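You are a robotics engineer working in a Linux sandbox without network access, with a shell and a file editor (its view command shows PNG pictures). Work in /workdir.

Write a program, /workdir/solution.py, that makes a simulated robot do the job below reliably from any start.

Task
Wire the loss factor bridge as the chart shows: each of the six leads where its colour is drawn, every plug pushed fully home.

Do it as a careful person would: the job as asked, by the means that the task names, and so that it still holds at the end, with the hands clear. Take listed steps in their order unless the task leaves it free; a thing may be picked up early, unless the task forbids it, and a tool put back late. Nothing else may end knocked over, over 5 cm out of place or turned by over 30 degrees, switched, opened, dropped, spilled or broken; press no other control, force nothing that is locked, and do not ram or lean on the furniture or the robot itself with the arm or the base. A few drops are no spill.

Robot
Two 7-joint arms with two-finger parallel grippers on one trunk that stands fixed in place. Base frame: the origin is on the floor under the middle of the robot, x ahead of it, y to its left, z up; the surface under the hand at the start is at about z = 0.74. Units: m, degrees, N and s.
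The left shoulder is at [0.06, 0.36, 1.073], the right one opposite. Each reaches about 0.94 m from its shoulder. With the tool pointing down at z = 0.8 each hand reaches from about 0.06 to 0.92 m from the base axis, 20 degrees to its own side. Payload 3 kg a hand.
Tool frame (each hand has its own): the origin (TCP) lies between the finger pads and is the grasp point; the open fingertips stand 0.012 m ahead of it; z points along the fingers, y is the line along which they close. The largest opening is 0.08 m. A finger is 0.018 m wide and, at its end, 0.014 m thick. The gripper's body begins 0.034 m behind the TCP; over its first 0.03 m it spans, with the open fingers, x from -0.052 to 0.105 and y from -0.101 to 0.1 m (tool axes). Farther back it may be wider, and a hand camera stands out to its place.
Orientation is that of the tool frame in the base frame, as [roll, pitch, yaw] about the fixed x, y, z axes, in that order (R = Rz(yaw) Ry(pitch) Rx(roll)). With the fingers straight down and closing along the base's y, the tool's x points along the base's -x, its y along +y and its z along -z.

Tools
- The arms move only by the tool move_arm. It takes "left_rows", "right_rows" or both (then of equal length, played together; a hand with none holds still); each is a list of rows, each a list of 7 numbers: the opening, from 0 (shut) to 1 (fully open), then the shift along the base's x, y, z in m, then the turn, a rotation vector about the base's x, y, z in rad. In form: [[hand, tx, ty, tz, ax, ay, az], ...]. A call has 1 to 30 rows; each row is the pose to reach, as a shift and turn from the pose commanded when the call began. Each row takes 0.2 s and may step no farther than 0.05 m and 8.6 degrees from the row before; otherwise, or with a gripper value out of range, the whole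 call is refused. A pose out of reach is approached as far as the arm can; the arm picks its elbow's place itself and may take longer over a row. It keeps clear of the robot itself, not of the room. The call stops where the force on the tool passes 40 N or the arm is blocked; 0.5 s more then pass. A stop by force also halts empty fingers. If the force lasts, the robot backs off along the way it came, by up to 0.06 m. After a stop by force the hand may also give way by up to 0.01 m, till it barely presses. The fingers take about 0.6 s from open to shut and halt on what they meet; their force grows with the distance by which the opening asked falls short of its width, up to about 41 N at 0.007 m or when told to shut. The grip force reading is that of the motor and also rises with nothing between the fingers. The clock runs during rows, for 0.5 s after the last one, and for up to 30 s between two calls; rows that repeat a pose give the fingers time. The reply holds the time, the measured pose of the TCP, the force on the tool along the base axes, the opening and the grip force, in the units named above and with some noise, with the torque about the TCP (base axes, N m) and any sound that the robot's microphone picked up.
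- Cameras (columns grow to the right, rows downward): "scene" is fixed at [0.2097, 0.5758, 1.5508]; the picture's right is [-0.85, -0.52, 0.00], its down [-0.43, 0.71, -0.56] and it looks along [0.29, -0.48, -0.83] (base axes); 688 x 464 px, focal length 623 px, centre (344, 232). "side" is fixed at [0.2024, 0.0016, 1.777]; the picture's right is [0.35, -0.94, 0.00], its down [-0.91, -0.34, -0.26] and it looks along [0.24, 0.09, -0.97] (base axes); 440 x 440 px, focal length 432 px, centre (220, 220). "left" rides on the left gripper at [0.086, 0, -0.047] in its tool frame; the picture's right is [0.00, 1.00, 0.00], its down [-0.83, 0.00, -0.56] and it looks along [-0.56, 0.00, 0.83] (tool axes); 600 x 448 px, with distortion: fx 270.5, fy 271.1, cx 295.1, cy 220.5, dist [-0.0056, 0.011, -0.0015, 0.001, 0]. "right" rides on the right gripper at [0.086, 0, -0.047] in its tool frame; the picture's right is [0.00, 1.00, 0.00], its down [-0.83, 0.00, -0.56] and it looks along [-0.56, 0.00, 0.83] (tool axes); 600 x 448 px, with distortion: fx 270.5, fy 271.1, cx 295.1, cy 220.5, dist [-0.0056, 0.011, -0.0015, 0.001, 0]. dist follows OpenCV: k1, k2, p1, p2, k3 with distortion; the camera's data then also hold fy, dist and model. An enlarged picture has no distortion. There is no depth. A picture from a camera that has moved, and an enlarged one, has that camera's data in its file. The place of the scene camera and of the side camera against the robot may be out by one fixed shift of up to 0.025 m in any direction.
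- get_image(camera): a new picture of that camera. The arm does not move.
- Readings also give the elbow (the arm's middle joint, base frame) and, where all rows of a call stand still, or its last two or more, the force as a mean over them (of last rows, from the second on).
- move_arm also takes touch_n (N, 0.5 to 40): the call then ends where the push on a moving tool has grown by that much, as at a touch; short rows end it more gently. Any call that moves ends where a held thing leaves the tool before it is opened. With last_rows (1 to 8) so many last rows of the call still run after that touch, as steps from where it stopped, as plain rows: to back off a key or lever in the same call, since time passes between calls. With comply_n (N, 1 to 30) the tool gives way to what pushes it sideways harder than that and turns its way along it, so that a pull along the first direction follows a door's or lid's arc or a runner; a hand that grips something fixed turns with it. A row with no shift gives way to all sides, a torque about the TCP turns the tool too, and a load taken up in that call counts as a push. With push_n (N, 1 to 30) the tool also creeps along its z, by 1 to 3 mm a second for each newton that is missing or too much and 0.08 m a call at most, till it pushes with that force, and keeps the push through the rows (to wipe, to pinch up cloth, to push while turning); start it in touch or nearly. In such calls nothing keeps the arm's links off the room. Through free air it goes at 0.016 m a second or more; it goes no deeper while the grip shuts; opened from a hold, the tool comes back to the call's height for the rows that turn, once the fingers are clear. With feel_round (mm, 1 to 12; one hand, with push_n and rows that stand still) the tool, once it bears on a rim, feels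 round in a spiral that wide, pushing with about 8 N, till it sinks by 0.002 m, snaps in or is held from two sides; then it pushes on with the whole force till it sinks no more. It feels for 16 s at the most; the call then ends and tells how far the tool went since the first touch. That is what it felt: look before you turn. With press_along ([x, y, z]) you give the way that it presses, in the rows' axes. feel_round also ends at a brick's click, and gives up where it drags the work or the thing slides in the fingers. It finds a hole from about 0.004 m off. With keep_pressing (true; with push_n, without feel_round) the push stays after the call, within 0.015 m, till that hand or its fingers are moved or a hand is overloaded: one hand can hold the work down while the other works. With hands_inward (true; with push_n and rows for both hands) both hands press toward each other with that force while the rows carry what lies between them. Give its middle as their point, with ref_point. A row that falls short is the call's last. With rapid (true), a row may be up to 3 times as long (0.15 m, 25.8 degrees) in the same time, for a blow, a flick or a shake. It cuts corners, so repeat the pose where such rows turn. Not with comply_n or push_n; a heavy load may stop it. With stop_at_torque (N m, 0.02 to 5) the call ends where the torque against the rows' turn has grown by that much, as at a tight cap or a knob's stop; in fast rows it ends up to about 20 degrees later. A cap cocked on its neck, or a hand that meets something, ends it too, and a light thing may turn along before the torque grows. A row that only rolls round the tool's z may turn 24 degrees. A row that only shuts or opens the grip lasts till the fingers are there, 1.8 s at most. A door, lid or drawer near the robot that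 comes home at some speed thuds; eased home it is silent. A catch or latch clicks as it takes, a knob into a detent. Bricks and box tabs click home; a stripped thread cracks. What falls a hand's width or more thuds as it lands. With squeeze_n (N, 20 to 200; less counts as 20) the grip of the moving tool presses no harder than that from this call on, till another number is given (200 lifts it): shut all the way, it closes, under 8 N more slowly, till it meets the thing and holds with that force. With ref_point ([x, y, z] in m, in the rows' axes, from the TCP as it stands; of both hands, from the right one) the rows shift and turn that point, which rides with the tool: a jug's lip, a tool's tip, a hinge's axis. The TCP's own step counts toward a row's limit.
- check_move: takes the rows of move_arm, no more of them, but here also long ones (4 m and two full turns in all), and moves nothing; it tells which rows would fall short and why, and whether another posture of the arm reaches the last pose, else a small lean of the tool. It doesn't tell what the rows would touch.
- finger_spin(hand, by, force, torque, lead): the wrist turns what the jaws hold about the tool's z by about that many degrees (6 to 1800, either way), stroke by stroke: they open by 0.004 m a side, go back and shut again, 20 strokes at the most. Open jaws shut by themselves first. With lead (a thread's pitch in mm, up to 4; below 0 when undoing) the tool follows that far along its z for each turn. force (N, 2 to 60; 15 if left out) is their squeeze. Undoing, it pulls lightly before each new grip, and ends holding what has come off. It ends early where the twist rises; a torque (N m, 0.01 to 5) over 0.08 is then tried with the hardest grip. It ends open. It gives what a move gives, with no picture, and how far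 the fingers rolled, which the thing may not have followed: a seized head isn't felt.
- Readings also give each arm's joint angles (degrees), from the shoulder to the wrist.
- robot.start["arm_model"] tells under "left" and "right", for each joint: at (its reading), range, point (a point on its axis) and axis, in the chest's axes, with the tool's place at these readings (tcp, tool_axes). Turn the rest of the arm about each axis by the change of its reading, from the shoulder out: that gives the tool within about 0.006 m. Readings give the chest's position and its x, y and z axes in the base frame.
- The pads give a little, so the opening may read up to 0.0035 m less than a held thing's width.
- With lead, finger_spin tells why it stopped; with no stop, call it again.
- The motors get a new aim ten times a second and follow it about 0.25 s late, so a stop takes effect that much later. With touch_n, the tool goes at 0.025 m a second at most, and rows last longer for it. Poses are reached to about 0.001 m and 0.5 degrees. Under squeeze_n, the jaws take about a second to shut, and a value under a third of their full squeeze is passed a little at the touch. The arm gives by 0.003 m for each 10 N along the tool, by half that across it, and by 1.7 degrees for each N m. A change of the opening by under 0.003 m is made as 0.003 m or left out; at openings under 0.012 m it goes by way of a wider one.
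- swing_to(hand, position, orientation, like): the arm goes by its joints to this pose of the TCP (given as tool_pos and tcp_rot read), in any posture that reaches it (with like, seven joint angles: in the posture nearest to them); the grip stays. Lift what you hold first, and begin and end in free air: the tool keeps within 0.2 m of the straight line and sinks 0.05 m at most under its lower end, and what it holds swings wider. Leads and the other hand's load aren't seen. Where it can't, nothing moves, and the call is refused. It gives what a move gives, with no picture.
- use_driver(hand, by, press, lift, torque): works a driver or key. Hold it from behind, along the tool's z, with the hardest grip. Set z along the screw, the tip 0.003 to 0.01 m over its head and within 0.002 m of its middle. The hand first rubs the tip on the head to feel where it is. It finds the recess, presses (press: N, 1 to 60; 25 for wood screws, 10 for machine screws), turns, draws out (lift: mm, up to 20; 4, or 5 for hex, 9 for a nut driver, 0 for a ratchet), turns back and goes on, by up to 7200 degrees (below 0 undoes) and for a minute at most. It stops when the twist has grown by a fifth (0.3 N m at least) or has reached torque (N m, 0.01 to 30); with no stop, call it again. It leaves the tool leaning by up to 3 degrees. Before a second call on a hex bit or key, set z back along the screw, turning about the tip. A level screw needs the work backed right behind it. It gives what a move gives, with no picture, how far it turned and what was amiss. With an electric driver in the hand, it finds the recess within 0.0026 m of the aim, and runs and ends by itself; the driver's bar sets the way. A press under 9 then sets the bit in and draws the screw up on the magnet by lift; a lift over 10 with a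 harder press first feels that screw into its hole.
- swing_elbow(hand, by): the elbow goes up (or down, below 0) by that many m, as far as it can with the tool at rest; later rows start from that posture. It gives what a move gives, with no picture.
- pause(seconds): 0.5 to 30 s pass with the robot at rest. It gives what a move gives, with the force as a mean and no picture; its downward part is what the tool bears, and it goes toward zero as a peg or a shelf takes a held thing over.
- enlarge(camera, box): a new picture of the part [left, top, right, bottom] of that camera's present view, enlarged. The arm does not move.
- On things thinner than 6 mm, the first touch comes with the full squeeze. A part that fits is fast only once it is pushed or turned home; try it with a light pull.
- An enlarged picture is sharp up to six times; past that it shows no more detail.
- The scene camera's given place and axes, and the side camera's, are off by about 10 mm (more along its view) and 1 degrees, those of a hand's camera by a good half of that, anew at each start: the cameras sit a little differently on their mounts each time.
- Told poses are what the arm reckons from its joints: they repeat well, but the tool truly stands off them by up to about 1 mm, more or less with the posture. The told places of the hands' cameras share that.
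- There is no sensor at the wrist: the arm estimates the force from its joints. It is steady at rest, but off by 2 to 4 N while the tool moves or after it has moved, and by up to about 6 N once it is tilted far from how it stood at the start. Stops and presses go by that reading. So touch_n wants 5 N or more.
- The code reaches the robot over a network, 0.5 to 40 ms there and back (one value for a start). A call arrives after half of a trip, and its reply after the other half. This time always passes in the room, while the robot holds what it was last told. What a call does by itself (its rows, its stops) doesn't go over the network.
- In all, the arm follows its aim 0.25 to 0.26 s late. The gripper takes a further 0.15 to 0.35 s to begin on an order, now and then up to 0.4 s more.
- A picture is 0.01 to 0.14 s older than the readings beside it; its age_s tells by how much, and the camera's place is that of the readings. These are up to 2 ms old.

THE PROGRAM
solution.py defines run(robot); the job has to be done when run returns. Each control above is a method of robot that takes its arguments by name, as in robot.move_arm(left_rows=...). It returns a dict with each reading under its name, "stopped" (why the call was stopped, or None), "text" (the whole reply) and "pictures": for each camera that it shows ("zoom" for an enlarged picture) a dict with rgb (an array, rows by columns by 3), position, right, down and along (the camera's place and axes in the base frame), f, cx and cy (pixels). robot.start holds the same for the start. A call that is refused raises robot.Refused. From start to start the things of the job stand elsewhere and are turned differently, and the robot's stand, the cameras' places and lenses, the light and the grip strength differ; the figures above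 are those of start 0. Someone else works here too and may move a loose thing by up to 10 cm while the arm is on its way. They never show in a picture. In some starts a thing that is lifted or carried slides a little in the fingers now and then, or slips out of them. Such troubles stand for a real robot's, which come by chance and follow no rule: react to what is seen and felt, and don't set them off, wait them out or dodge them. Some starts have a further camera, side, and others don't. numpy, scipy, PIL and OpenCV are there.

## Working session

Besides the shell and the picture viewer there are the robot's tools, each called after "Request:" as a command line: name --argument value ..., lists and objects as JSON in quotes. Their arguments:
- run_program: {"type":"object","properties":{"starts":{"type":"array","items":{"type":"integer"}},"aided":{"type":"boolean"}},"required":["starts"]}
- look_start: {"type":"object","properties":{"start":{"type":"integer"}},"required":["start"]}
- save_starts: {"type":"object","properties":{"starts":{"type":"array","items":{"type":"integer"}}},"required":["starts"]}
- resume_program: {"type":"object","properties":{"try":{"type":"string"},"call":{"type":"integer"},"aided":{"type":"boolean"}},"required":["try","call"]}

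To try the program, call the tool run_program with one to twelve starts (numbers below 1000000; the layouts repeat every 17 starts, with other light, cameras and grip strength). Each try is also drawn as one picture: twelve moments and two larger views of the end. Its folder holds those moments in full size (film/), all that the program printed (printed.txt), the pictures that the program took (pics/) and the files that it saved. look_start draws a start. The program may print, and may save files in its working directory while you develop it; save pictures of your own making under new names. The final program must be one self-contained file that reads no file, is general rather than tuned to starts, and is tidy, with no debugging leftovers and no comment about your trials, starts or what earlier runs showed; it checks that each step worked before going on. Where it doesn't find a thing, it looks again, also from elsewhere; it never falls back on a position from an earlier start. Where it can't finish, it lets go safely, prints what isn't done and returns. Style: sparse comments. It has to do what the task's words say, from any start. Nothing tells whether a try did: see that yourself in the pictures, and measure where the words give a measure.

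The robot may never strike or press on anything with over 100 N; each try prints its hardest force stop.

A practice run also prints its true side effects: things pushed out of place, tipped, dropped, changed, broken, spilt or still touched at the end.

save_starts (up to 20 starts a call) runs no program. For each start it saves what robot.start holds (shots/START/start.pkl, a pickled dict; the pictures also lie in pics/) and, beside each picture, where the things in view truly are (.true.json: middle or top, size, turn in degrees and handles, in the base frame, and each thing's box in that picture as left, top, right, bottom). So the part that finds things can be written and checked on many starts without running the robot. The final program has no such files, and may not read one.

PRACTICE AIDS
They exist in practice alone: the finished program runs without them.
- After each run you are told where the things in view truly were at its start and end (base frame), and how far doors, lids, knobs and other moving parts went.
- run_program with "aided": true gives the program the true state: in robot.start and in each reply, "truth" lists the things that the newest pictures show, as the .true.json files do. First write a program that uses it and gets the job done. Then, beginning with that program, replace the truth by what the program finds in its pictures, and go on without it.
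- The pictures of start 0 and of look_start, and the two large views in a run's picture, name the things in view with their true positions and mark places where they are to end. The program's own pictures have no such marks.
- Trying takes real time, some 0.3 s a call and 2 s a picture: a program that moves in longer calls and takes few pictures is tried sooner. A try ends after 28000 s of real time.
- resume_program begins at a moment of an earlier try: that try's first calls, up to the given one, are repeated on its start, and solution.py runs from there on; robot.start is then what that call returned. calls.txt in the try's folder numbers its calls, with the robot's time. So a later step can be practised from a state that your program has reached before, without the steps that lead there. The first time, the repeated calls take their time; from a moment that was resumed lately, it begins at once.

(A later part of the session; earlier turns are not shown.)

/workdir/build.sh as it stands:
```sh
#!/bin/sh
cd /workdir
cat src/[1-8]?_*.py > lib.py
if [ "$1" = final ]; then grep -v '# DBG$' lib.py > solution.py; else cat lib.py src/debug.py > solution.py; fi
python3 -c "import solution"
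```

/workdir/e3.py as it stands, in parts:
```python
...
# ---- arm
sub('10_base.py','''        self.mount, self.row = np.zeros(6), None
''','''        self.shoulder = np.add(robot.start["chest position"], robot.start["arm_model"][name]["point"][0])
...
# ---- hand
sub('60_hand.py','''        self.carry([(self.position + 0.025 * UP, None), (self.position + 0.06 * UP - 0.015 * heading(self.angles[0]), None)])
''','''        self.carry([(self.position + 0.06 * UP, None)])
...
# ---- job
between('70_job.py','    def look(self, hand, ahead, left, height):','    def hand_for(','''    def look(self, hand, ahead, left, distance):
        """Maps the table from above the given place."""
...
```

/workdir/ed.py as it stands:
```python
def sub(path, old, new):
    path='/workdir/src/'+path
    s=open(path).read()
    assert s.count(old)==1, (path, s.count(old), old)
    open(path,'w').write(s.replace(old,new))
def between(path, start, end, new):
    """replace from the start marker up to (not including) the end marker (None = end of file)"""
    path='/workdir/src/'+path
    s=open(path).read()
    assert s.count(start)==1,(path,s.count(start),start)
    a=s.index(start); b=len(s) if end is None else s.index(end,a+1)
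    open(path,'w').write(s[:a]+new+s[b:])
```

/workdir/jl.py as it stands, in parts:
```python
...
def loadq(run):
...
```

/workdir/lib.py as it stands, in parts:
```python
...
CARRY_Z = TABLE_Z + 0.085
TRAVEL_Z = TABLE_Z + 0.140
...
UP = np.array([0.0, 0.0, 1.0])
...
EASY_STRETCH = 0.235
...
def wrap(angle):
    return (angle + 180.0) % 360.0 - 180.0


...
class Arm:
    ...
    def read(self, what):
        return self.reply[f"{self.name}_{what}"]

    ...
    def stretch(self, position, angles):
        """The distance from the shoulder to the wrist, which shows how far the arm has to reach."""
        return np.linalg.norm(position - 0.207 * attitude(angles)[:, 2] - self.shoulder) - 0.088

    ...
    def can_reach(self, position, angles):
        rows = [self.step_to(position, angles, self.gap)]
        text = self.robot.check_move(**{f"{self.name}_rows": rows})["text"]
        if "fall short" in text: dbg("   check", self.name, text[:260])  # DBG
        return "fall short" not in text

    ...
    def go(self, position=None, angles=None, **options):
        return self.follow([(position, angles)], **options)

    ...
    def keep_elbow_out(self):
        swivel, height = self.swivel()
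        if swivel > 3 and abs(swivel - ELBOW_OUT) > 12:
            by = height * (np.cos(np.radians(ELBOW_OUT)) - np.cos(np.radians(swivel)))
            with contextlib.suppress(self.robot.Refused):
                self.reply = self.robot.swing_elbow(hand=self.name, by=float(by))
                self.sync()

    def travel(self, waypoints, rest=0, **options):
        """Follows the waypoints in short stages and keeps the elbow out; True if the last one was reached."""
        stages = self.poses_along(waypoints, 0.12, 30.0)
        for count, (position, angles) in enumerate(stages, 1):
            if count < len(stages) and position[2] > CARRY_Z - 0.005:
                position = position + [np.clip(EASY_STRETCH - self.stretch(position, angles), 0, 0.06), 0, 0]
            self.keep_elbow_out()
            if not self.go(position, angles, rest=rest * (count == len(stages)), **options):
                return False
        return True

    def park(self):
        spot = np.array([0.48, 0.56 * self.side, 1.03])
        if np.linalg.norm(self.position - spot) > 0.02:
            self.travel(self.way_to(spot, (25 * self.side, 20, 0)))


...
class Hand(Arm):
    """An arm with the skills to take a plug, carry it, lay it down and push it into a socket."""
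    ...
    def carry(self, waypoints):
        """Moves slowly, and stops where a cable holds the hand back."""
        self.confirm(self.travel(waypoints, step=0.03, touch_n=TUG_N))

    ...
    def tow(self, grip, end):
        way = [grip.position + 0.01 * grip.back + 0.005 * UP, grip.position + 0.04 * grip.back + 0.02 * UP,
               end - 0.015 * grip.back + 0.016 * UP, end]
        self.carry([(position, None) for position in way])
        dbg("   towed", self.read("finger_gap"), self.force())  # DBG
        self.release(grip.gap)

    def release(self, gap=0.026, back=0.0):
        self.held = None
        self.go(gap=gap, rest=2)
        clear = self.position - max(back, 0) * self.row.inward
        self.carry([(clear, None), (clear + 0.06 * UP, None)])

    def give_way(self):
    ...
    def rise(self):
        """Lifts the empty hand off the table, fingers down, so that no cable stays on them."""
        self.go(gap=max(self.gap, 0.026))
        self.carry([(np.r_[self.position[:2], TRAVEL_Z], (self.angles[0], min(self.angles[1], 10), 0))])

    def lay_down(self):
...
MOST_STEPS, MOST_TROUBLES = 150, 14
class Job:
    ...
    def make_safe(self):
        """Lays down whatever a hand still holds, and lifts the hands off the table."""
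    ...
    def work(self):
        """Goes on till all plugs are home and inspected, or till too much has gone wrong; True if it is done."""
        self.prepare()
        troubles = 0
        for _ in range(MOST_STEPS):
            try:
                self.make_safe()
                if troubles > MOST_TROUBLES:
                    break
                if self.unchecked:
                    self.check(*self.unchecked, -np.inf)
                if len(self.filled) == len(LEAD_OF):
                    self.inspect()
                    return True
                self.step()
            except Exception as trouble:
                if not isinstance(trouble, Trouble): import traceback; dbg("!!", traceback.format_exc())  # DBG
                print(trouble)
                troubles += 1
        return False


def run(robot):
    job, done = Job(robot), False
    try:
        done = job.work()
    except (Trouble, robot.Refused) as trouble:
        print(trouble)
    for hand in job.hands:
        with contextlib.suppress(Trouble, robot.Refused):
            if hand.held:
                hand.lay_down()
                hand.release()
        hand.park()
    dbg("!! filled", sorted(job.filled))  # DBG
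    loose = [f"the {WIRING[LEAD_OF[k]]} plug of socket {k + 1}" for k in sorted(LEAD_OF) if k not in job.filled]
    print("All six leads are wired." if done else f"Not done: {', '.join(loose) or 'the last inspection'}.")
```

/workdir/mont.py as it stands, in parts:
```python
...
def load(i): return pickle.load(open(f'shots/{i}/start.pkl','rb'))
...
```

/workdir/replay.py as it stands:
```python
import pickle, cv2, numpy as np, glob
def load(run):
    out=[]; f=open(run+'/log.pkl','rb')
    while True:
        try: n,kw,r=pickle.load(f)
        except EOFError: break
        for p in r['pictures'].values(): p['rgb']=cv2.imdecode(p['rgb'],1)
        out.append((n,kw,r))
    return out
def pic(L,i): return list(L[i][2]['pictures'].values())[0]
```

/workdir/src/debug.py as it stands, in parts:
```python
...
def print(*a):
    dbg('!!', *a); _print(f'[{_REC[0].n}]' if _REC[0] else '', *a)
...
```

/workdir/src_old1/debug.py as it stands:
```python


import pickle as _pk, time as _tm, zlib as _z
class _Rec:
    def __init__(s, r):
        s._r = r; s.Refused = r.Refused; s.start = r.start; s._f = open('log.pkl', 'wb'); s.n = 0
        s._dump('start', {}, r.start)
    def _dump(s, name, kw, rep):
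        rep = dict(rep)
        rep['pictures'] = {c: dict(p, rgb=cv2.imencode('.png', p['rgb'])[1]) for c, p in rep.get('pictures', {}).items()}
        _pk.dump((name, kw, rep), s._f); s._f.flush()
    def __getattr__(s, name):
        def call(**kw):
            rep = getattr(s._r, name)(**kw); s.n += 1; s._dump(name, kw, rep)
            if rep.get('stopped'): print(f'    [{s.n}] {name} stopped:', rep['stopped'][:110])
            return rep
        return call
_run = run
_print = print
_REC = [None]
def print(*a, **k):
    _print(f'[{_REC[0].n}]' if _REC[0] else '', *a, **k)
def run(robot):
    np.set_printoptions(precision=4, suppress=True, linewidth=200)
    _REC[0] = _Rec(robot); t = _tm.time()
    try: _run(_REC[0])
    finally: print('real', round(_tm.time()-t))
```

```bash
cd /workdir; ls runs/026_start5019 runs/026_start5019/film; ls runs/026_start5019/pics | tail -8; sort runs/026_start5019/printed.txt | uniq -c | cut -c1-200; head -5 runs/026_start5019/printed.txt; sed -n '1,3p' runs/026_start5019/calls.txt | cut -c1-300; wc -l runs/026_start5019/calls.txt
```

```text
runs/026_start5019:
calls.txt
film
film.png
pics
printed.txt
solution.py

runs/026_start5019/film:
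00_0s.png
01_30s.png
02_63s.png
03_88s.png
04_114s.png
05_142s.png
06_188s.png
07_235s.png
08_293s.png
09_363s.png
10_472s.png
11_562s.png
229_zoom.json
229_zoom.png
236_zoom.json
236_zoom.png
241_zoom.json
241_zoom.png
246_zoom.json
246_zoom.png
      1 Not done: the blue plug of socket 2, the black plug of socket 3, the red plug of socket 4, the red plug of socket 5, the green plug of socket 6, the black plug of socket 7, the blue plug of so
    139 the left arm did not get through: out of reach
the left arm did not get through: out of reach
the left arm did not get through: out of reach
the left arm did not get through: out of reach
the left arm did not get through: out of reach
the left arm did not get through: out of reach
1 1.8 s move_arm
2 4.8 s move_arm
3 8.4 s move_arm
500 runs/026_start5019/calls.txt
```

View /workdir/runs/026_start5019/film.png

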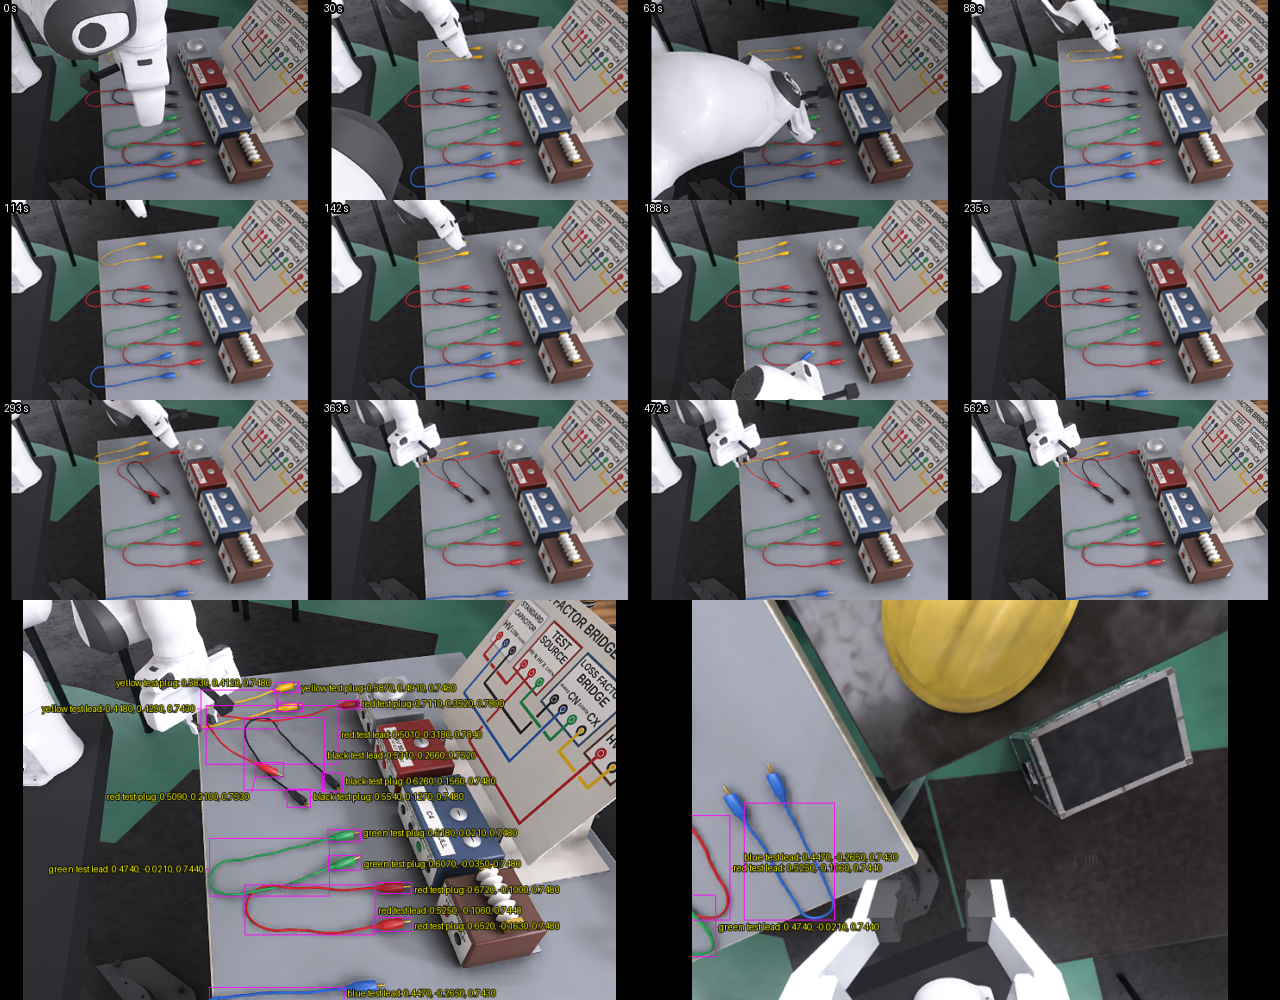

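```bash
cd /workdir && sed -n '240,272p' runs/026_start5019/calls.txt | tr '\n' ';'; tail -6 runs/026_start5019/calls.txt | tr '\n' ';'; echo; cat src/debug.py; cat kin.py; cat jl.py; python3 - <<'E'
import pickle,glob
s=pickle.load(open(sorted(glob.glob('shots/*/start.pkl'))[0],'rb'))
print(s['arm_model']['left'])
E
```

```text
240 349.5 s move_arm;241 350.2 s move_arm;242 351.2 s move_arm;243 351.9 s move_arm;244 352.8 s move_arm;245 353.5 s move_arm;246 354.4 s move_arm;247 355.1 s move_arm;248 356.1 s move_arm;249 356.8 s move_arm;250 357.7 s move_arm;251 358.4 s move_arm;252 359.3 s move_arm;253 360.0 s move_arm;254 360.9 s move_arm;255 361.6 s move_arm;256 362.6 s move_arm;257 363.3 s move_arm;258 364.2 s move_arm;259 364.9 s move_arm;260 365.8 s move_arm;261 366.5 s move_arm;262 367.5 s move_arm;263 368.2 s move_arm;264 369.1 s move_arm;265 369.8 s move_arm;266 370.7 s move_arm;267 371.4 s move_arm;268 372.4 s move_arm;269 373.1 s move_arm;270 374.0 s move_arm;271 374.7 s move_arm;272 375.6 s move_arm;495 557.5 s move_arm;496 558.4 s move_arm;497 559.1 s move_arm;498 560.0 s move_arm;499 560.8 s move_arm;500 561.5 s move_arm;


import pickle as _pk, time as _tm
class _Rec:
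    def __init__(s, r):
        s._r = r; s.Refused = r.Refused; s.start = r.start; s._f = open('log.pkl', 'wb'); s.k = 0; s.n = 0; s.t = 0
        s._dump('start', {}, r.start)
    def _dump(s, name, kw, rep):
        rep = dict(rep)
        rep['pictures'] = {c: dict(p, rgb=cv2.imencode('.png', p['rgb'])[1]) for c, p in rep.get('pictures', {}).items()}
        _pk.dump((name, kw, rep), s._f); s._f.flush()
        if s._f.tell() > 25e6: s.k += 1; s._f = open(f'log{s.k}.pkl', 'wb')
    def __getattr__(s, name):
        def call(**kw):
            try: rep = getattr(s._r, name)(**kw)
            except s.Refused as e:
                dbg('REFUSED', name, str(e)[:300]); raise
            s.n += 1; s._dump(name, kw, rep); s.t = rep.get('time_s', s.t)
            if rep.get('stopped'): dbg(f'    {name} stopped:', rep['stopped'][:130])
            return rep
        return call
_run = run
_print = print
_REC = [None]
_F = [None]
def dbg(*a):
    _print(f'[{_REC[0].n}]' if _REC[0] else '', *a, file=_F[0], flush=True)
def print(*a):
    dbg('!!', *a); _print(f'[{_REC[0].n}]' if _REC[0] else '', *a)
def run(robot):
    np.set_printoptions(precision=3, suppress=True, linewidth=200)
    _F[0] = open('dbg.txt', 'w')
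    _REC[0] = _Rec(robot); t = _tm.time()
    try: _run(_REC[0])
    finally: dbg('real', round(_tm.time()-t), 'sim', _REC[0].t)
import numpy as np, pickle
from scipy.spatial.transform import Rotation as Rot
from base import ori
class Kin:
    def __init__(s,m):
        s.at=np.radians(m['at']); s.lo,s.hi=np.radians(m['range']).T
        s.pt=np.array(m['point'])+[0,0,1.073]; s.ax=np.array(m['axis']); s.ax/=np.linalg.norm(s.ax,axis=1)[:,None]
        s.tcp=np.array(m['tcp'])+[0,0,1.073]; s.R=np.array(m['tool_axes']).T
    def fk(s,q):
        R=np.eye(3);t=np.zeros(3);P=[];A=[]
        Rs=Rot.from_rotvec(s.ax*(q-s.at)[:,None]).as_matrix()
        for i in range(7):
            P.append(R@s.pt[i]+t);A.append(R@s.ax[i])
            t=t+R@(s.pt[i]-Rs[i]@s.pt[i]);R=R@Rs[i]
        return R@s.tcp+t,R@s.R,np.array(P),np.array(A)
    def ik(s,p,R,q,n=80):
        q=q.copy()
        for _ in range(n):
            x,Q,P,A=s.fk(q); e=np.r_[p-x,0.3*Rot.from_matrix(R@Q.T).as_rotvec()]
            if np.linalg.norm(e)<3e-4: return q
            J=np.r_[np.cross(A,x-P).T,0.3*A.T]
            d=J.T@np.linalg.solve(J@J.T+1e-4*np.eye(6),e); d*=min(1,0.3/np.abs(d).max())
            q=np.clip(q+d,s.lo+0.05,s.hi-0.05)
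        return None
if __name__=='__main__':
    s=pickle.load(open('shots/0/start.pkl','rb')); k=Kin(s['arm_model']['right'])
    q0=np.radians([22.9,44.0,17.0,103.7,-88.0,29.6,-68.5]); print(k.fk(q0)[:2])
    for yaw in (-10,0,10):
      for x in (0.58,0.65,0.72,0.76):
        o=[]
        for y in np.arange(0,0.45,0.05):
            q=k.ik(np.array([x,y,0.789]),ori(yaw,35),q0); o.append('  - ' if q is None else f'{np.degrees(q[3]):4.0f}')
        print(yaw,x,' '.join(o))
    for p in ([0.5,0.0,0.757],[0.5,-0.4,0.757],[0.55,0.2,0.757]):
        for sg in (1,-1):
            q=k.ik(np.array(p),ori(0,35),q0)
            for yaw in range(0,361,10):
                if q is None: break
                q=k.ik(np.array(p),ori(sg*yaw,35),q)
                if yaw%60==0 and q is not None: print(p,sg*yaw,np.degrees(q).round())
import sys,pickle,numpy as np
from replay import *
np.set_printoptions(precision=3,suppress=True,linewidth=220)
def loadq(run):
    import os
    out=[]
    for k in ['']+list(range(1,20)):
        if not os.path.exists(f'{run}/log{k}.pkl'): break
        f=open(f'{run}/log{k}.pkl','rb')
        while True:
            try: out.append(pickle.load(f))
            except EOFError: break
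    return out
if __name__=='__main__':
    L=loadq(sys.argv[1]); h=sys.argv[2]
    for rg in sys.argv[3:]:
        a,b=map(int,rg.split('-'))
        for i in range(a,b+1):
            n,kw,r=L[i]
            if f'{h}_rows' in kw and n=='move_arm' or (n.startswith('swing') and kw['hand']==h):
                print(i,len(kw.get(f'{h}_rows',[])),r['time_s'],r[h+'_tool_pos'],r[h+'_tcp_rot'],np.round(r[h+'_joint angles']).astype(int),r[h+'_wrist_force'],(r['stopped'] or '')[:300])
{'at': [7.08, 0.23, 2.26, 111.26, -0.01, 68.53, 9.34], 'range': [[-164.0, 164.0], [-99.0, 99.0], [-164.0, 164.0], [6.0, 174.0], [-164.0, 164.0], [-33.0, 179.0], [-209.0, 119.0]], 'point': [[0.06, 0.36, 0.0], [0.06, 0.36, 0.0], [0.0612, 0.3598, 0.316], [0.1426, 0.3465, 0.3157], [0.525, 0.2836, 0.2518], [0.525, 0.2836, 0.2518], [0.6119, 0.2693, 0.1448]], 'axis': [[0.0, 0.0, -1.0], [0.1232, 0.9924, 0.0], [-0.0039, 0.0005, -1.0], [0.1622, 0.9868, -0.0002], [-0.9182, 0.151, 0.3663], [0.1623, 0.9868, -0.0001], [0.0003, 0.0, 1.0]], 'slides': [False, False, False, False, False, False, False], 'tcp': [0.6118, 0.2693, 0.0448], 'tool_axes': [[-1.0, -0.0001, 0.0003], [-0.0001, 1.0, 0.0], [-0.0003, 0.0, -1.0]]}
```

```bash
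cd /workdir && ./build.sh && echo built debug
```

```text
built debug
```

```bash
cd /workdir && sed -n '196,230p' runs/026_start5019/calls.txt | tr '\n' ';'; echo; cat > solution.py <<'E'
import numpy as np
def show(tag, r):
    print(tag, r['left_tool_pos'], r['left_tcp_rot'], r['left_joint angles'], r['left_elbow'], r['left_wrist_force'], r['left_finger_gap'], r['stopped'])
def run(robot):
    show('start', robot.start)
    print(robot.start['text'][:200], '...', robot.start['text'][-400:])
    for d in ([0,0,.03,0,0,0],[0,0,.1,0,0,0],[.03,0,0,0,0,0],[.1,0,.08,0,0,0],[0,0,0,0,.2,0],[0,0,0,0,-.2,0],[0,-.1,0.03,0,0,0],[0,.1,0.03,0,0,0]):
        print(d, robot.check_move(left_rows=[[0.3,*d]])['text'][:330])
    r=robot.move_arm(left_rows=[[0.3,0,0,.03,0,0,0]], touch_n=12)
    show('up', r); print(r['text'][:300], '...', r['text'][-300:])
E
```

```text
196 296.3 s move_arm;197 297.8 s move_arm;198 299.5 s move_arm;199 300.8 s move_arm;200 301.9 s swing_elbow;201 303.4 s move_arm;202 303.4 s enlarge;203 305.7 s move_arm;204 306.9 s move_arm;205 308.4 s move_arm;206 308.4 s enlarge;207 313.7 s move_arm;208 315.2 s move_arm;209 316.5 s move_arm;210 316.5 s check_move;211 316.6 s enlarge;212 318.0 s move_arm;213 319.7 s move_arm;214 321.2 s move_arm;215 322.2 s move_arm;216 324.0 s move_arm;217 326.7 s move_arm;218 328.1 s move_arm;219 329.6 s move_arm;220 330.3 s move_arm;221 333.3 s move_arm;222 334.6 s move_arm;223 335.6 s move_arm;224 336.5 s move_arm;225 337.2 s move_arm;226 338.1 s move_arm;227 338.8 s move_arm;228 339.7 s move_arm;229 340.4 s move_arm;230 341.4 s move_arm;
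```

Request:
resume_program --try "026_start5019" --call 224

```text
start 5019: the program ran to its end; ended at 338 s after 9 calls; force stops 0; side effects: lf red1 lead is still touched; picture: runs/027_start5019/film.png
truly, at the start (base frame, m): yellow test lead middle [0.504, 0.42, 0.743]; yellow test plug middle [0.646, 0.438, 0.748], turned -96.0 degrees; yellow test plug middle [0.639, 0.373, 0.748], turned -96.0 degrees; red test lead middle [0.407, 0.169, 0.743]; red test plug middle [0.551, 0.191, 0.748], turned -94.0 degrees; red test plug middle [0.541, 0.124, 0.748], turned -89.0 degrees; black test lead middle [0.51, 0.148, 0.744]; black test plug middle [0.653, 0.14, 0.748], turned -106.0 degrees; black test plug middle [0.634, 0.077, 0.748], turned -99.0 degrees; green test lead middle [0.474, -0.021, 0.744]; green test plug middle [0.618, 0.021, 0.748], turned -86.0 degrees; green test plug middle [0.607, -0.035, 0.748], turned -78.0 degrees; red test lead middle [0.525, -0.107, 0.744]; red test plug middle [0.672, -0.1, 0.748], turned -99.0 degrees; red test plug middle [0.652, -0.163, 0.748], turned -92.0 degrees; blue test lead middle [0.425, -0.154, 0.743]
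truly, at the end (base frame, m): yellow test lead middle [0.448, 0.429, 0.743]; yellow test plug middle [0.587, 0.491, 0.748], turned -75.0 degrees; yellow test plug middle [0.583, 0.412, 0.748], turned -85.0 degrees; red test lead middle [0.501, 0.317, 0.783]; red test plug middle [0.711, 0.352, 0.78], turned -90.0 degrees; red test plug middle [0.509, 0.21, 0.753], turned -114.0 degrees; black test lead middle [0.53, 0.265, 0.753]; black test plug middle [0.626, 0.156, 0.748], turned -157.0 degrees; black test plug middle [0.554, 0.127, 0.748], turned -147.0 degrees; green test lead middle [0.474, -0.021, 0.744]; green test plug middle [0.618, 0.021, 0.748], turned -86.0 degrees; green test plug middle [0.607, -0.035, 0.748], turned -78.0 degrees; red test lead middle [0.525, -0.106, 0.744]; red test plug middle [0.672, -0.1, 0.748], turned -99.0 degrees; red test plug middle [0.652, -0.163, 0.748], turned -92.0 degrees; blue test lead middle [0.447, -0.265, 0.743]
start [0.3945, 0.2889, 0.8283] [-179.9, -9.8, -53.9] [-96.4, 62.2, 79.6, 161.6, -92.4, 50.8, -170.1] [0.109, 0.654, 1.207] [0.4, -0.2, -0.3] 0.0257 None
time_s: 336.5
left_tool_pos: [0.3945, 0.2889, 0.8283]
left_tcp_rot: [-179.9, -9.8, -53.9]
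left_wrist_force: [0.4, -0.2, -0.3]
left_mean force: [0.43, -0.13, -0.42]
left_torque: [-0.02, 0.03, -0.11]
le ... 4, -2.0]
right_mean force: [-1.62, 0.29, -2.12]
right_torque: [-0.02, -0.28, 0.2]
right_finger_gap: 0.0257
right_grasp_force: 0.0
right_joint angles: [-131.9, 56.1, 110.7, 146.0, -69.6, 58.3, -133.6]
right_elbow: [-0.047, -0.5949, 1.274]
left joints allow a turn about the tool's z of: [30.0, -280.0]
chest position: [-0.0, 0.0, 1.0731]
chest axes: [[1.0, 0.0, 0.0], [0.0, 1.0, 0.0], [0.0, 0.0, 1.0]]
[0, 0, 0.03, 0, 0, 0] left hand would fall short: row 1 (row 1: the arm would meet the robot's body; short by 0.03 m and 0.0 degrees; another posture of the arm reaches the last pose)
[0, 0, 0.1, 0, 0, 0] left hand would fall short: row 1 (row 1: the arm would meet the robot's body; short by 0.1 m and 0.0 degrees; another posture of the arm reaches the last pose)
[0.03, 0, 0, 0, 0, 0] every row is in reach
[0.1, 0, 0.08, 0, 0, 0] every row is in reach
[0, 0, 0, 0, 0.2, 0] every row is in reach
[0, 0, 0, 0, -0.2, 0] left hand would fall short: row 1 (row 1: the arm would meet the robot's body; short by 0.0 m and 12.0 degrees; another posture of the arm reaches the last pose)
[0, -0.1, 0.03, 0, 0, 0] every row is in reach
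[0, 0.1, 0.03, 0, 0, 0] left hand would fall short: row 1 (row 1: the arm would meet the robot's body; short by 0.103 m and 0.0 degrees; another posture of the arm reaches the last pose)
up [0.3945, 0.2889, 0.8282] [-179.9, -9.8, -53.9] [-96.4, 62.2, 79.5, 161.5, -92.4, 50.8, -170.1] [0.109, 0.654, 1.207] [0.5, -0.2, -0.5] 0.0228 None
time_s: 337.7
left_tool_pos: [0.3945, 0.2889, 0.8282]
left_tcp_rot: [-179.9, -9.8, -53.9]
left_wrist_force: [0.5, -0.2, -0.5]
left_torque: [-0.01, 0.04, -0.11]
left_finger_gap: 0.0228
left_grasp_force: 0.2
left_joint angles: [-96.4, 62.2, 79.5, 161.5, -92.4, 50.8, -170.1]
left_elbow: [0.109, 0.654,  ... 0.0257
right_grasp_force: 0.0
right_joint angles: [-131.9, 56.1, 110.7, 146.0, -69.6, 58.3, -133.6]
right_elbow: [-0.047, -0.5949, 1.274]
left joints allow a turn about the tool's z of: [30.0, -280.0]
chest position: [-0.0, 0.0, 1.0731]
chest axes: [[1.0, 0.0, 0.0], [0.0, 1.0, 0.0], [0.0, 0.0, 1.0]]
```

```bash
cd /workdir && grep -v "move_arm$\|enlarge$\|check_move$\|swing_elbow$\|swing_to$" runs/026_start7010/calls.txt | cut -c1-200 | head -30; echo; grep -v "move_arm$\|enlarge$\|check_move$\|swing_elbow$\|swing_to$" runs/026_start5019/calls.txt | cut -c1-200 | head; cat > solution.py <<'E'
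import numpy as np, cv2
def run(robot):
    ims=[]
    def snap(r):
        print(r['left_tool_pos'], r['left_wrist_force'], r['stopped'])
        p=robot.start['pictures'].get('scene') or robot.get_image(camera='scene')['pictures']['scene']
        d=np.array(r['left_tool_pos'])+[0.02,0,-0.02]-p['position']; z=d@p['along']
        u,v=p['cx']+p['f']*(d@p['right'])/z, p['cy']+p['f']*(d@p['down'])/z
        u=np.clip(u,75,600); v=np.clip(v,56,400)
        a=robot.enlarge(camera='scene',box=[int(u-75),int(v-56),int(u+75),int(v+56)])['pictures']['zoom']['rgb']
        b=robot.get_image(camera='left')['pictures']['left']['rgb']
        ims.append(np.vstack([cv2.resize(a,(400,300)),cv2.resize(b,(400,300))]))
    snap(robot.start)
    snap(robot.move_arm(left_rows=[[0.32,0.03,-0.02,0.01,0,0,0]], touch_n=12))
    snap(robot.move_arm(left_rows=[[0.32,0.01,0,0.04,0,0,0]], touch_n=12))
    cv2.imwrite('probe.png', np.hstack(ims)[...,::-1])
E
```

```text
(no output)
```

Request:
resume_program --try "026_start5019" --call 224

```text
start 5019: the program ran to its end; ended at 341 s after 11 calls; force stops 0; side effects: none; picture: runs/028_start5019/film.png
truly, at the start (base frame, m): yellow test lead middle [0.504, 0.42, 0.743]; yellow test plug middle [0.646, 0.438, 0.748], turned -96.0 degrees; yellow test plug middle [0.639, 0.373, 0.748], turned -96.0 degrees; red test lead middle [0.407, 0.169, 0.743]; red test plug middle [0.551, 0.191, 0.748], turned -94.0 degrees; red test plug middle [0.541, 0.124, 0.748], turned -89.0 degrees; black test lead middle [0.51, 0.148, 0.744]; black test plug middle [0.653, 0.14, 0.748], turned -106.0 degrees; black test plug middle [0.634, 0.077, 0.748], turned -99.0 degrees; green test lead middle [0.474, -0.021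, 0.744]; green test plug middle [0.618, 0.021, 0.748], turned -86.0 degrees; green test plug middle [0.607, -0.035, 0.748], turned -78.0 degrees; red test lead middle [0.525, -0.107, 0.744]; red test plug middle [0.672, -0.1, 0.748], turned -99.0 degrees; red test plug middle [0.652, -0.163, 0.748], turned -92.0 degrees; blue test lead middle [0.425, -0.154, 0.743]
truly, at the end (base frame, m): yellow test lead middle [0.448, 0.429, 0.743]; yellow test plug middle [0.587, 0.491, 0.748], turned -75.0 degrees; yellow test plug middle [0.583, 0.412, 0.748], turned -85.0 degrees; red test lead middle [0.511, 0.326, 0.751]; red test plug middle [0.711, 0.352, 0.78], turned -90.0 degrees; red test plug middle [0.526, 0.198, 0.749], turned -129.0 degrees; black test lead middle [0.534, 0.268, 0.744]; black test plug middle [0.626, 0.156, 0.748], turned -157.0 degrees; black test plug middle [0.554, 0.127, 0.748], turned -147.0 degrees; green test lead middle [0.474, -0.021, 0.744]; green test plug middle [0.618, 0.021, 0.748], turned -86.0 degrees; green test plug middle [0.607, -0.035, 0.748], turned -78.0 degrees; red test lead middle [0.525, -0.106, 0.744]; red test plug middle [0.672, -0.1, 0.748], turned -99.0 degrees; red test plug middle [0.652, -0.163, 0.748], turned -92.0 degrees; blue test lead middle [0.447, -0.265, 0.743]
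[0.3945, 0.2889, 0.8283] [0.4, -0.2, -0.3] None
[0.4246, 0.2684, 0.839] [0.4, -1.8, 0.8] None
[0.4345, 0.2694, 0.8783] [-0.8, -0.1, 0.5] None
```

View /workdir/runs/028_start5019/probe.png

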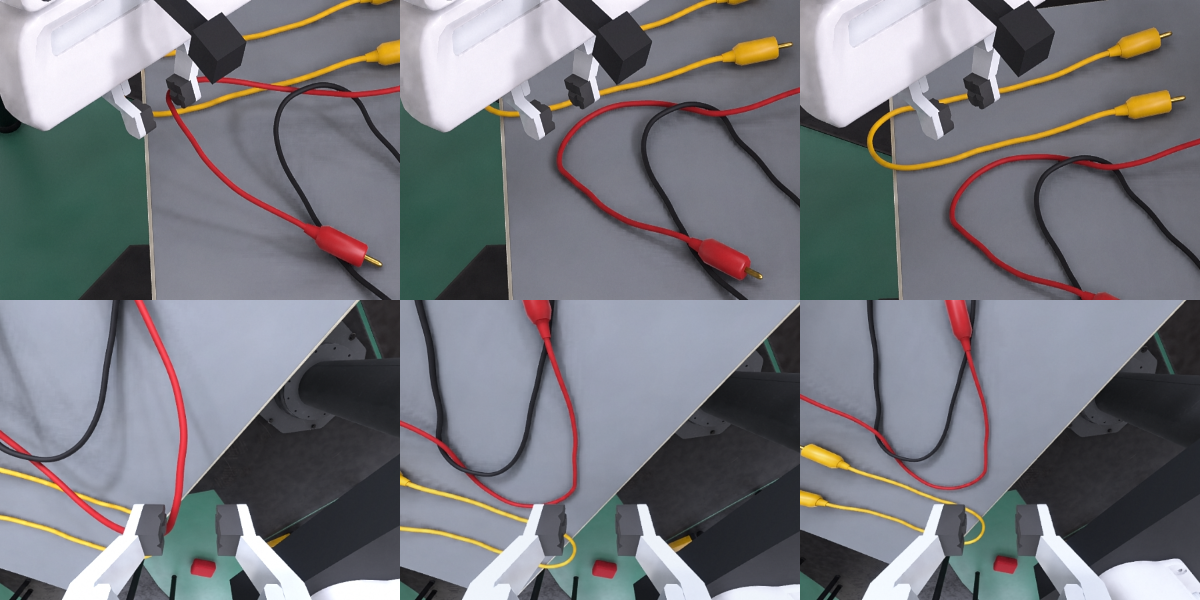

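```bash
cd /workdir && ls runs/026_start7010/pics | wc -l; python3 - <<'E'
# compact call pattern of 7010: durations of long move calls
L=[l.split() for l in open('runs/026_start7010/calls.txt')]
s=''
for l in L:
    n=int(l[0]); c={'move_arm':'.','enlarge':'P','check_move':'c','swing_elbow':'e','swing_to':'S'}[l[3]]
    s+=(f'\n{n} {l[1]}s ' if c=='c' else '')+c
print(s)
E
```

```text
262
...PPP.P.S.P.P.P.Pe...P...Pe....PPP.P.S.P.P.P.Pe...P..e.P....e......
69 91.0s cP..........................P....e..e..e....
113 154.0s cP....................e.....P..
144 198.7s cP........P.PP..............P....Pe..
181 249.8s cP................P..
202 281.4s cP......e...P.PP...............P....P.P...e
245 338.3s cP........Pe.P.P...e....e...
273 376.2s cP......e...P.PP................P.........e.P.P..
322 442.1s cP.........P.PP.............P..e.........P..
366 500.1s cP........P.PP................P....P..
404 550.1s cP........P.PP...............P....P.e..
443 599.5s cP.....e....P.PP................P..e...P...P.e...
492 668.8s cP......e....P.PP...............P....P..e.P....
539 729.7s cP........e.........P..e..P...
569 781.6s cP.....e....P.PP...............P.....P..e..e....e.e...
623 857.0s cP......e....P.PP......................P...............P....P..e.P....
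693 953.1s cP................e....P..e....e..Pe..e..e...e..e.
743 1032.6s cP................P...e....e..e..
776 1086.8s cP.....e...e..P.PP...............P......Pe...e.
823 1156.0s cP..........P.PP...........e...P......e..e..P.P.P.P.........P.P.P.P.Pe.P.P.P.....e.
```

```bash
cd /workdir && cat > t60.py <<'E'
import glob,pickle,numpy as np,os
from jl import loadq
from scipy.spatial.transform import Rotation as R
from multiprocessing import Pool
def one(run):
    out=[];prev=None
    for i,(n,kw,r) in enumerate(loadq(run)):
        for h,s in (('left',1),('right',-1)):
            if n=='move_arm' and f'{h}_rows' in kw and prev:
                p=np.array(r[h+'_tool_pos']);A=R.from_euler('xyz',r[h+'_tcp_rot'],degrees=True).as_matrix()
                st=np.linalg.norm(p-0.207*A[:,2]-[0.06,0.36*s,1.073])-0.088
                miss=np.linalg.norm(np.array(prev[h+'_tool_pos'])+kw[h+'_rows'][-1][1:4]-p)
                out.append((run[5:],i,h,st,r[h+'_joint angles'],miss,r['stopped'] or '',p,r[h+'_tcp_rot'],r[h+'_elbow']))
        if 'left_tool_pos' in r: prev=r
    return out
if __name__=='__main__':
    runs=[r for r in sorted(glob.glob('runs/01[89]_*')+glob.glob('runs/02[0-5]_*')) if os.path.exists(r+'/log.pkl')]
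    D=sum(Pool(4).map(one,runs),[]); pickle.dump(D,open('moves.pkl','wb'))
    print(len(runs),len(D))
    st=np.array([d[3] for d in D]); print([(t,int((st<t).sum())) for t in (.19,.2,.21,.22,.23,.235,.245,.255,.265)])
    for d in D:
        if (d[5]>0.012 and not d[6]) or 'block' in d[6]: print(d[0],d[1],d[2][0],round(d[3],3),np.round(d[4]).astype(int),round(d[5],3),d[6][:40],d[7].round(2),np.round(d[8]))
    print('lowest ok'); seen=set()
    for d in sorted(D,key=lambda d:d[3]):
        if d[0] not in seen and len(seen)<8: seen.add(d[0]); print(d[0],d[1],d[2][0],round(d[3],3),np.round(d[4]).astype(int),d[7].round(2),np.round(d[8]))
E
python3 t60.py
```

```text
55 41626
[(0.19, 24), (0.2, 47), (0.21, 56), (0.22, 97), (0.23, 231), (0.235, 875), (0.245, 1646), (0.255, 2511), (0.265, 3536)]
019_start44 106 l 0.228 [ -82   52   81  161  -95   46 -119] 0.051  [0.38 0.23 0.83] [-180.  -10.  -20.]
021_start13 342 l 0.243 [-162  -14  163  141 -164    9   -8] 0.022  [0.5  0.36 0.83] [-178.  -35.    7.]
021_start13 343 l 0.244 [-163  -14  163  141 -164   10   -7] 0.051  [0.5  0.36 0.83] [-178.  -35.    7.]
021_start13 344 l 0.244 [-164  -15  164  141 -165   10   -7] 0.063  [0.5  0.36 0.82] [-178.  -35.    7.]
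021_start13 929 l 0.236 [-164  -14  160  143 -164   11   -4] 0.02  [0.49 0.39 0.83] [-180.  -35.   14.]
021_start13 931 l 0.24 [-162  -14  160  142 -164    9   -5] 0.037  [0.49 0.38 0.83] [-179.  -35.   11.]
021_start13 932 l 0.245 [-164  -16  162  142 -165   12   -4] 0.038  [0.49 0.38 0.81] [-178.  -35.   11.]
021_start13 933 l 0.251 [-163  -20  162  141 -164   14   -3] 0.034  [0.5  0.38 0.79] [-178.  -35.   11.]
022_start27 106 l 0.233 [ -43    8   49  164  -62    3 -134] 0.053 stopped in row 1 (left hand): the arm wa [0.39 0.23 0.83] [180. -10. -21.]
024_start78 106 l 0.232 [ -46    7   50  164  -59    3 -138] 0.051 stopped in row 1 (left hand): the arm wa [0.4  0.25 0.83] [-180.  -10.  -21.]
024_start78 109 l 0.232 [ -45    7   50  164  -58    2 -139] 0.05 stopped in row 1 (left hand): the arm wa [0.4  0.25 0.83] [180. -10. -20.]
lowest ok
024_start80 44 r 0.152 [ -31   -5   62  163 -164   33   24] [ 0.4  -0.19  0.86] [-150.  -46.  -22.]
019_start46 44 r 0.152 [ -76   25   93  166 -157   43  -11] [ 0.4  -0.19  0.86] [-150.  -46.  -22.]
021_start12 44 r 0.152 [ -33   -5   64  163 -164   33   24] [ 0.4  -0.19  0.86] [-151.  -46.  -22.]
019_start47 15 l 0.161 [-100   66   73  163 -164   39  -65] [0.45 0.28 0.86] [151. -46.  22.]
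023_start47 15 l 0.161 [ -99   64   74  163 -163   39  -63] [0.45 0.28 0.86] [151. -46.  22.]
020_start13 15 l 0.163 [-100   67   72  163 -164   39  -66] [0.45 0.28 0.86] [150. -46.  22.]
024_start81 15 l 0.164 [ -99   66   73  163 -164   40  -64] [0.45 0.28 0.86] [151. -46.  23.]
021_start13 15 l 0.164 [-100   66   73  162 -163   39  -65] [0.45 0.29 0.86] [150. -46.  22.]
```

```bash
cd /workdir && python3 - <<'E'
from ed import *
sub('10_base.py','''    def travel(self, waypoints, rest=0, **options):''','''    def eased(self, position, angles):
        """The position, or one ahead of it if the arm would fold up against the robot's body there."""
        lack = EASY_STRETCH - self.stretch(position, angles)
        places = [position + [np.clip(lack + more, 0, 0.06), 0, 0] for more in (0, 0.015, 0.03, 0.045)]
        return next((place for place in places if lack < -0.02 or self.can_reach(place, angles)), places[0])

    def travel(self, waypoints, rest=0, **options):''')
sub('10_base.py','''            if count < len(stages) and position[2] > CARRY_Z - 0.005:
                position = position + [np.clip(EASY_STRETCH - self.stretch(position, angles), 0, 0.06), 0, 0]
            self.keep_elbow_out()
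''','''            self.keep_elbow_out()
            if count < len(stages) and position[2] > CARRY_Z - 0.005:
                position = self.eased(position, angles)
''')
sub('60_hand.py','''        self.release(grip.gap)

    def release(self, gap=0.026, back=0.0):
        self.held = None
        self.go(gap=gap, rest=2)
        clear = self.position - max(back, 0) * self.row.inward
        self.carry([(clear, None), (clear + 0.06 * UP, None)])
''','''        self.release(grip.gap, lift=0.06 * UP - 0.04 * grip.back)  # a cable bent round a finger goes slack this way

    def release(self, gap=0.026, back=0.0, lift=0.06 * UP):
        self.held = None
        self.go(gap=gap, rest=2)
        clear = self.position - max(back, 0) * self.row.inward
        self.carry([(clear, None), (self.eased(clear + lift, self.angles), None)])
''')
sub('60_hand.py','''        self.carry([(np.r_[self.position[:2], TRAVEL_Z], (self.angles[0], min(self.angles[1], 10), 0))])
''','''        angles = (self.angles[0], min(self.angles[1], 10), 0)
        self.carry([(self.eased(np.r_[self.position[:2], TRAVEL_Z], angles), angles)])
''')
sub('70_job.py','''                if troubles > MOST_TROUBLES:
                    break
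                if self.unchecked:''','''                if self.unchecked:''')
sub('70_job.py','''                troubles += 1
        return False
''','''                troubles += 1
                if troubles > MOST_TROUBLES:
                    break
        self.make_safe()
        return False
''')
sub('70_job.py','''    except (Trouble, robot.Refused) as trouble:
        print(trouble)
    for hand''','''    except Exception as trouble:
        print(trouble)
    for hand''')
E
./build.sh && cat lib.py > solution.py && cat >> solution.py <<'E'

def dbg(*a): print(*a)
def run(robot):
    robot.start.setdefault("pictures", {})
    if "left" not in robot.start["pictures"]: robot.start["pictures"]["left"] = robot.get_image(camera="left")["pictures"]["left"]
    h = Hand(robot, "left"); h.angles[0] = wrap(h.angles[0])
    print(h.position, h.angles, h.stretch(h.position, h.angles))
    h.rise(); print(h.position, h.angles, h.stretch(h.position, h.angles))
    h.park(); print(h.position, h.angles, h.reply["stopped"])
E
```

```text
(no output)
```

```bash
cd /workdir && python3 - <<'E'
import pickle
m=pickle.load(open('shots/0/start.pkl','rb'))['arm_model']
s=open('solution.py').read()
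s=s.replace('    robot.start.setdefault("pictures", {})\n','    robot.start.setdefault("pictures", {})\n    robot.start.setdefault("arm_model", %r)\n'%m)
open('solution.py','w').write(s)
E
python3 -c "import solution"
```

```text
(no output)
```

Request:
resume_program --try "026_start5019" --call 224

```text
start 5019: the program ran to its end; ended at 346 s after 10 calls; force stops 0; side effects: none; picture: runs/029_start5019/film.png
truly, at the start (base frame, m): yellow test lead middle [0.504, 0.42, 0.743]; yellow test plug middle [0.646, 0.438, 0.748], turned -96.0 degrees; yellow test plug middle [0.639, 0.373, 0.748], turned -96.0 degrees; red test lead middle [0.407, 0.169, 0.743]; red test plug middle [0.551, 0.191, 0.748], turned -94.0 degrees; red test plug middle [0.541, 0.124, 0.748], turned -89.0 degrees; black test lead middle [0.51, 0.148, 0.744]; black test plug middle [0.653, 0.14, 0.748], turned -106.0 degrees; black test plug middle [0.634, 0.077, 0.748], turned -99.0 degrees; green test lead middle [0.474, -0.021, 0.744]; green test plug middle [0.618, 0.021, 0.748], turned -86.0 degrees; green test plug middle [0.607, -0.035, 0.748], turned -78.0 degrees; red test lead middle [0.525, -0.107, 0.744]; red test plug middle [0.672, -0.1, 0.748], turned -99.0 degrees; red test plug middle [0.652, -0.163, 0.748], turned -92.0 degrees; blue test lead middle [0.425, -0.154, 0.743]
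truly, at the end (base frame, m): yellow test lead middle [0.448, 0.429, 0.743]; yellow test plug middle [0.587, 0.491, 0.748], turned -75.0 degrees; yellow test plug middle [0.583, 0.412, 0.748], turned -85.0 degrees; red test lead middle [0.511, 0.335, 0.751]; red test plug middle [0.711, 0.352, 0.78], turned -90.0 degrees; red test plug middle [0.52, 0.211, 0.749], turned -131.0 degrees; black test lead middle [0.535, 0.269, 0.744]; black test plug middle [0.626, 0.156, 0.748], turned -156.0 degrees; black test plug middle [0.554, 0.127, 0.748], turned -147.0 degrees; green test lead middle [0.474, -0.021, 0.744]; green test plug middle [0.618, 0.021, 0.748], turned -86.0 degrees; green test plug middle [0.607, -0.035, 0.748], turned -78.0 degrees; red test lead middle [0.525, -0.106, 0.744]; red test plug middle [0.672, -0.1, 0.748], turned -99.0 degrees; red test plug middle [0.652, -0.163, 0.748], turned -92.0 degrees; blue test lead middle [0.447, -0.265, 0.743]
[0.3945 0.2889 0.8283] [-53.88297903   9.80001464   0.09854079] 0.23098609701671965
   check left left hand would fall short: row 1 (row 1: the arm would meet the robot's body; short by 0.051 m and 0.0 degrees; another posture of the arm reaches the last pose)
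[0.4154 0.2893 0.8802] [-53.88297903   9.80001464   0.09854079] 0.2492141531355457
[0.4798 0.5597 1.0303] [25.1016222  19.80025032  0.28226408] None
```

```bash
cd /workdir && ./build.sh final && python3 tidy.py | cut -c1-200 && ./build.sh; tail -3 solution.py
```

```text
never read: []
unused in pose_for {'side'}
1713 lines
['# The sockets from left to right: capacitor 0-2, source 3-5, bridge 6-9, specimen 10-11.', "# Views of the sockets for the calibration: the hand's yaw, tilt and roll, the distance and the lift in th
    _REC[0] = _Rec(robot); t = _tm.time()
    try: _run(_REC[0])
    finally: dbg('real', round(_tm.time()-t), 'sim', _REC[0].t)
```

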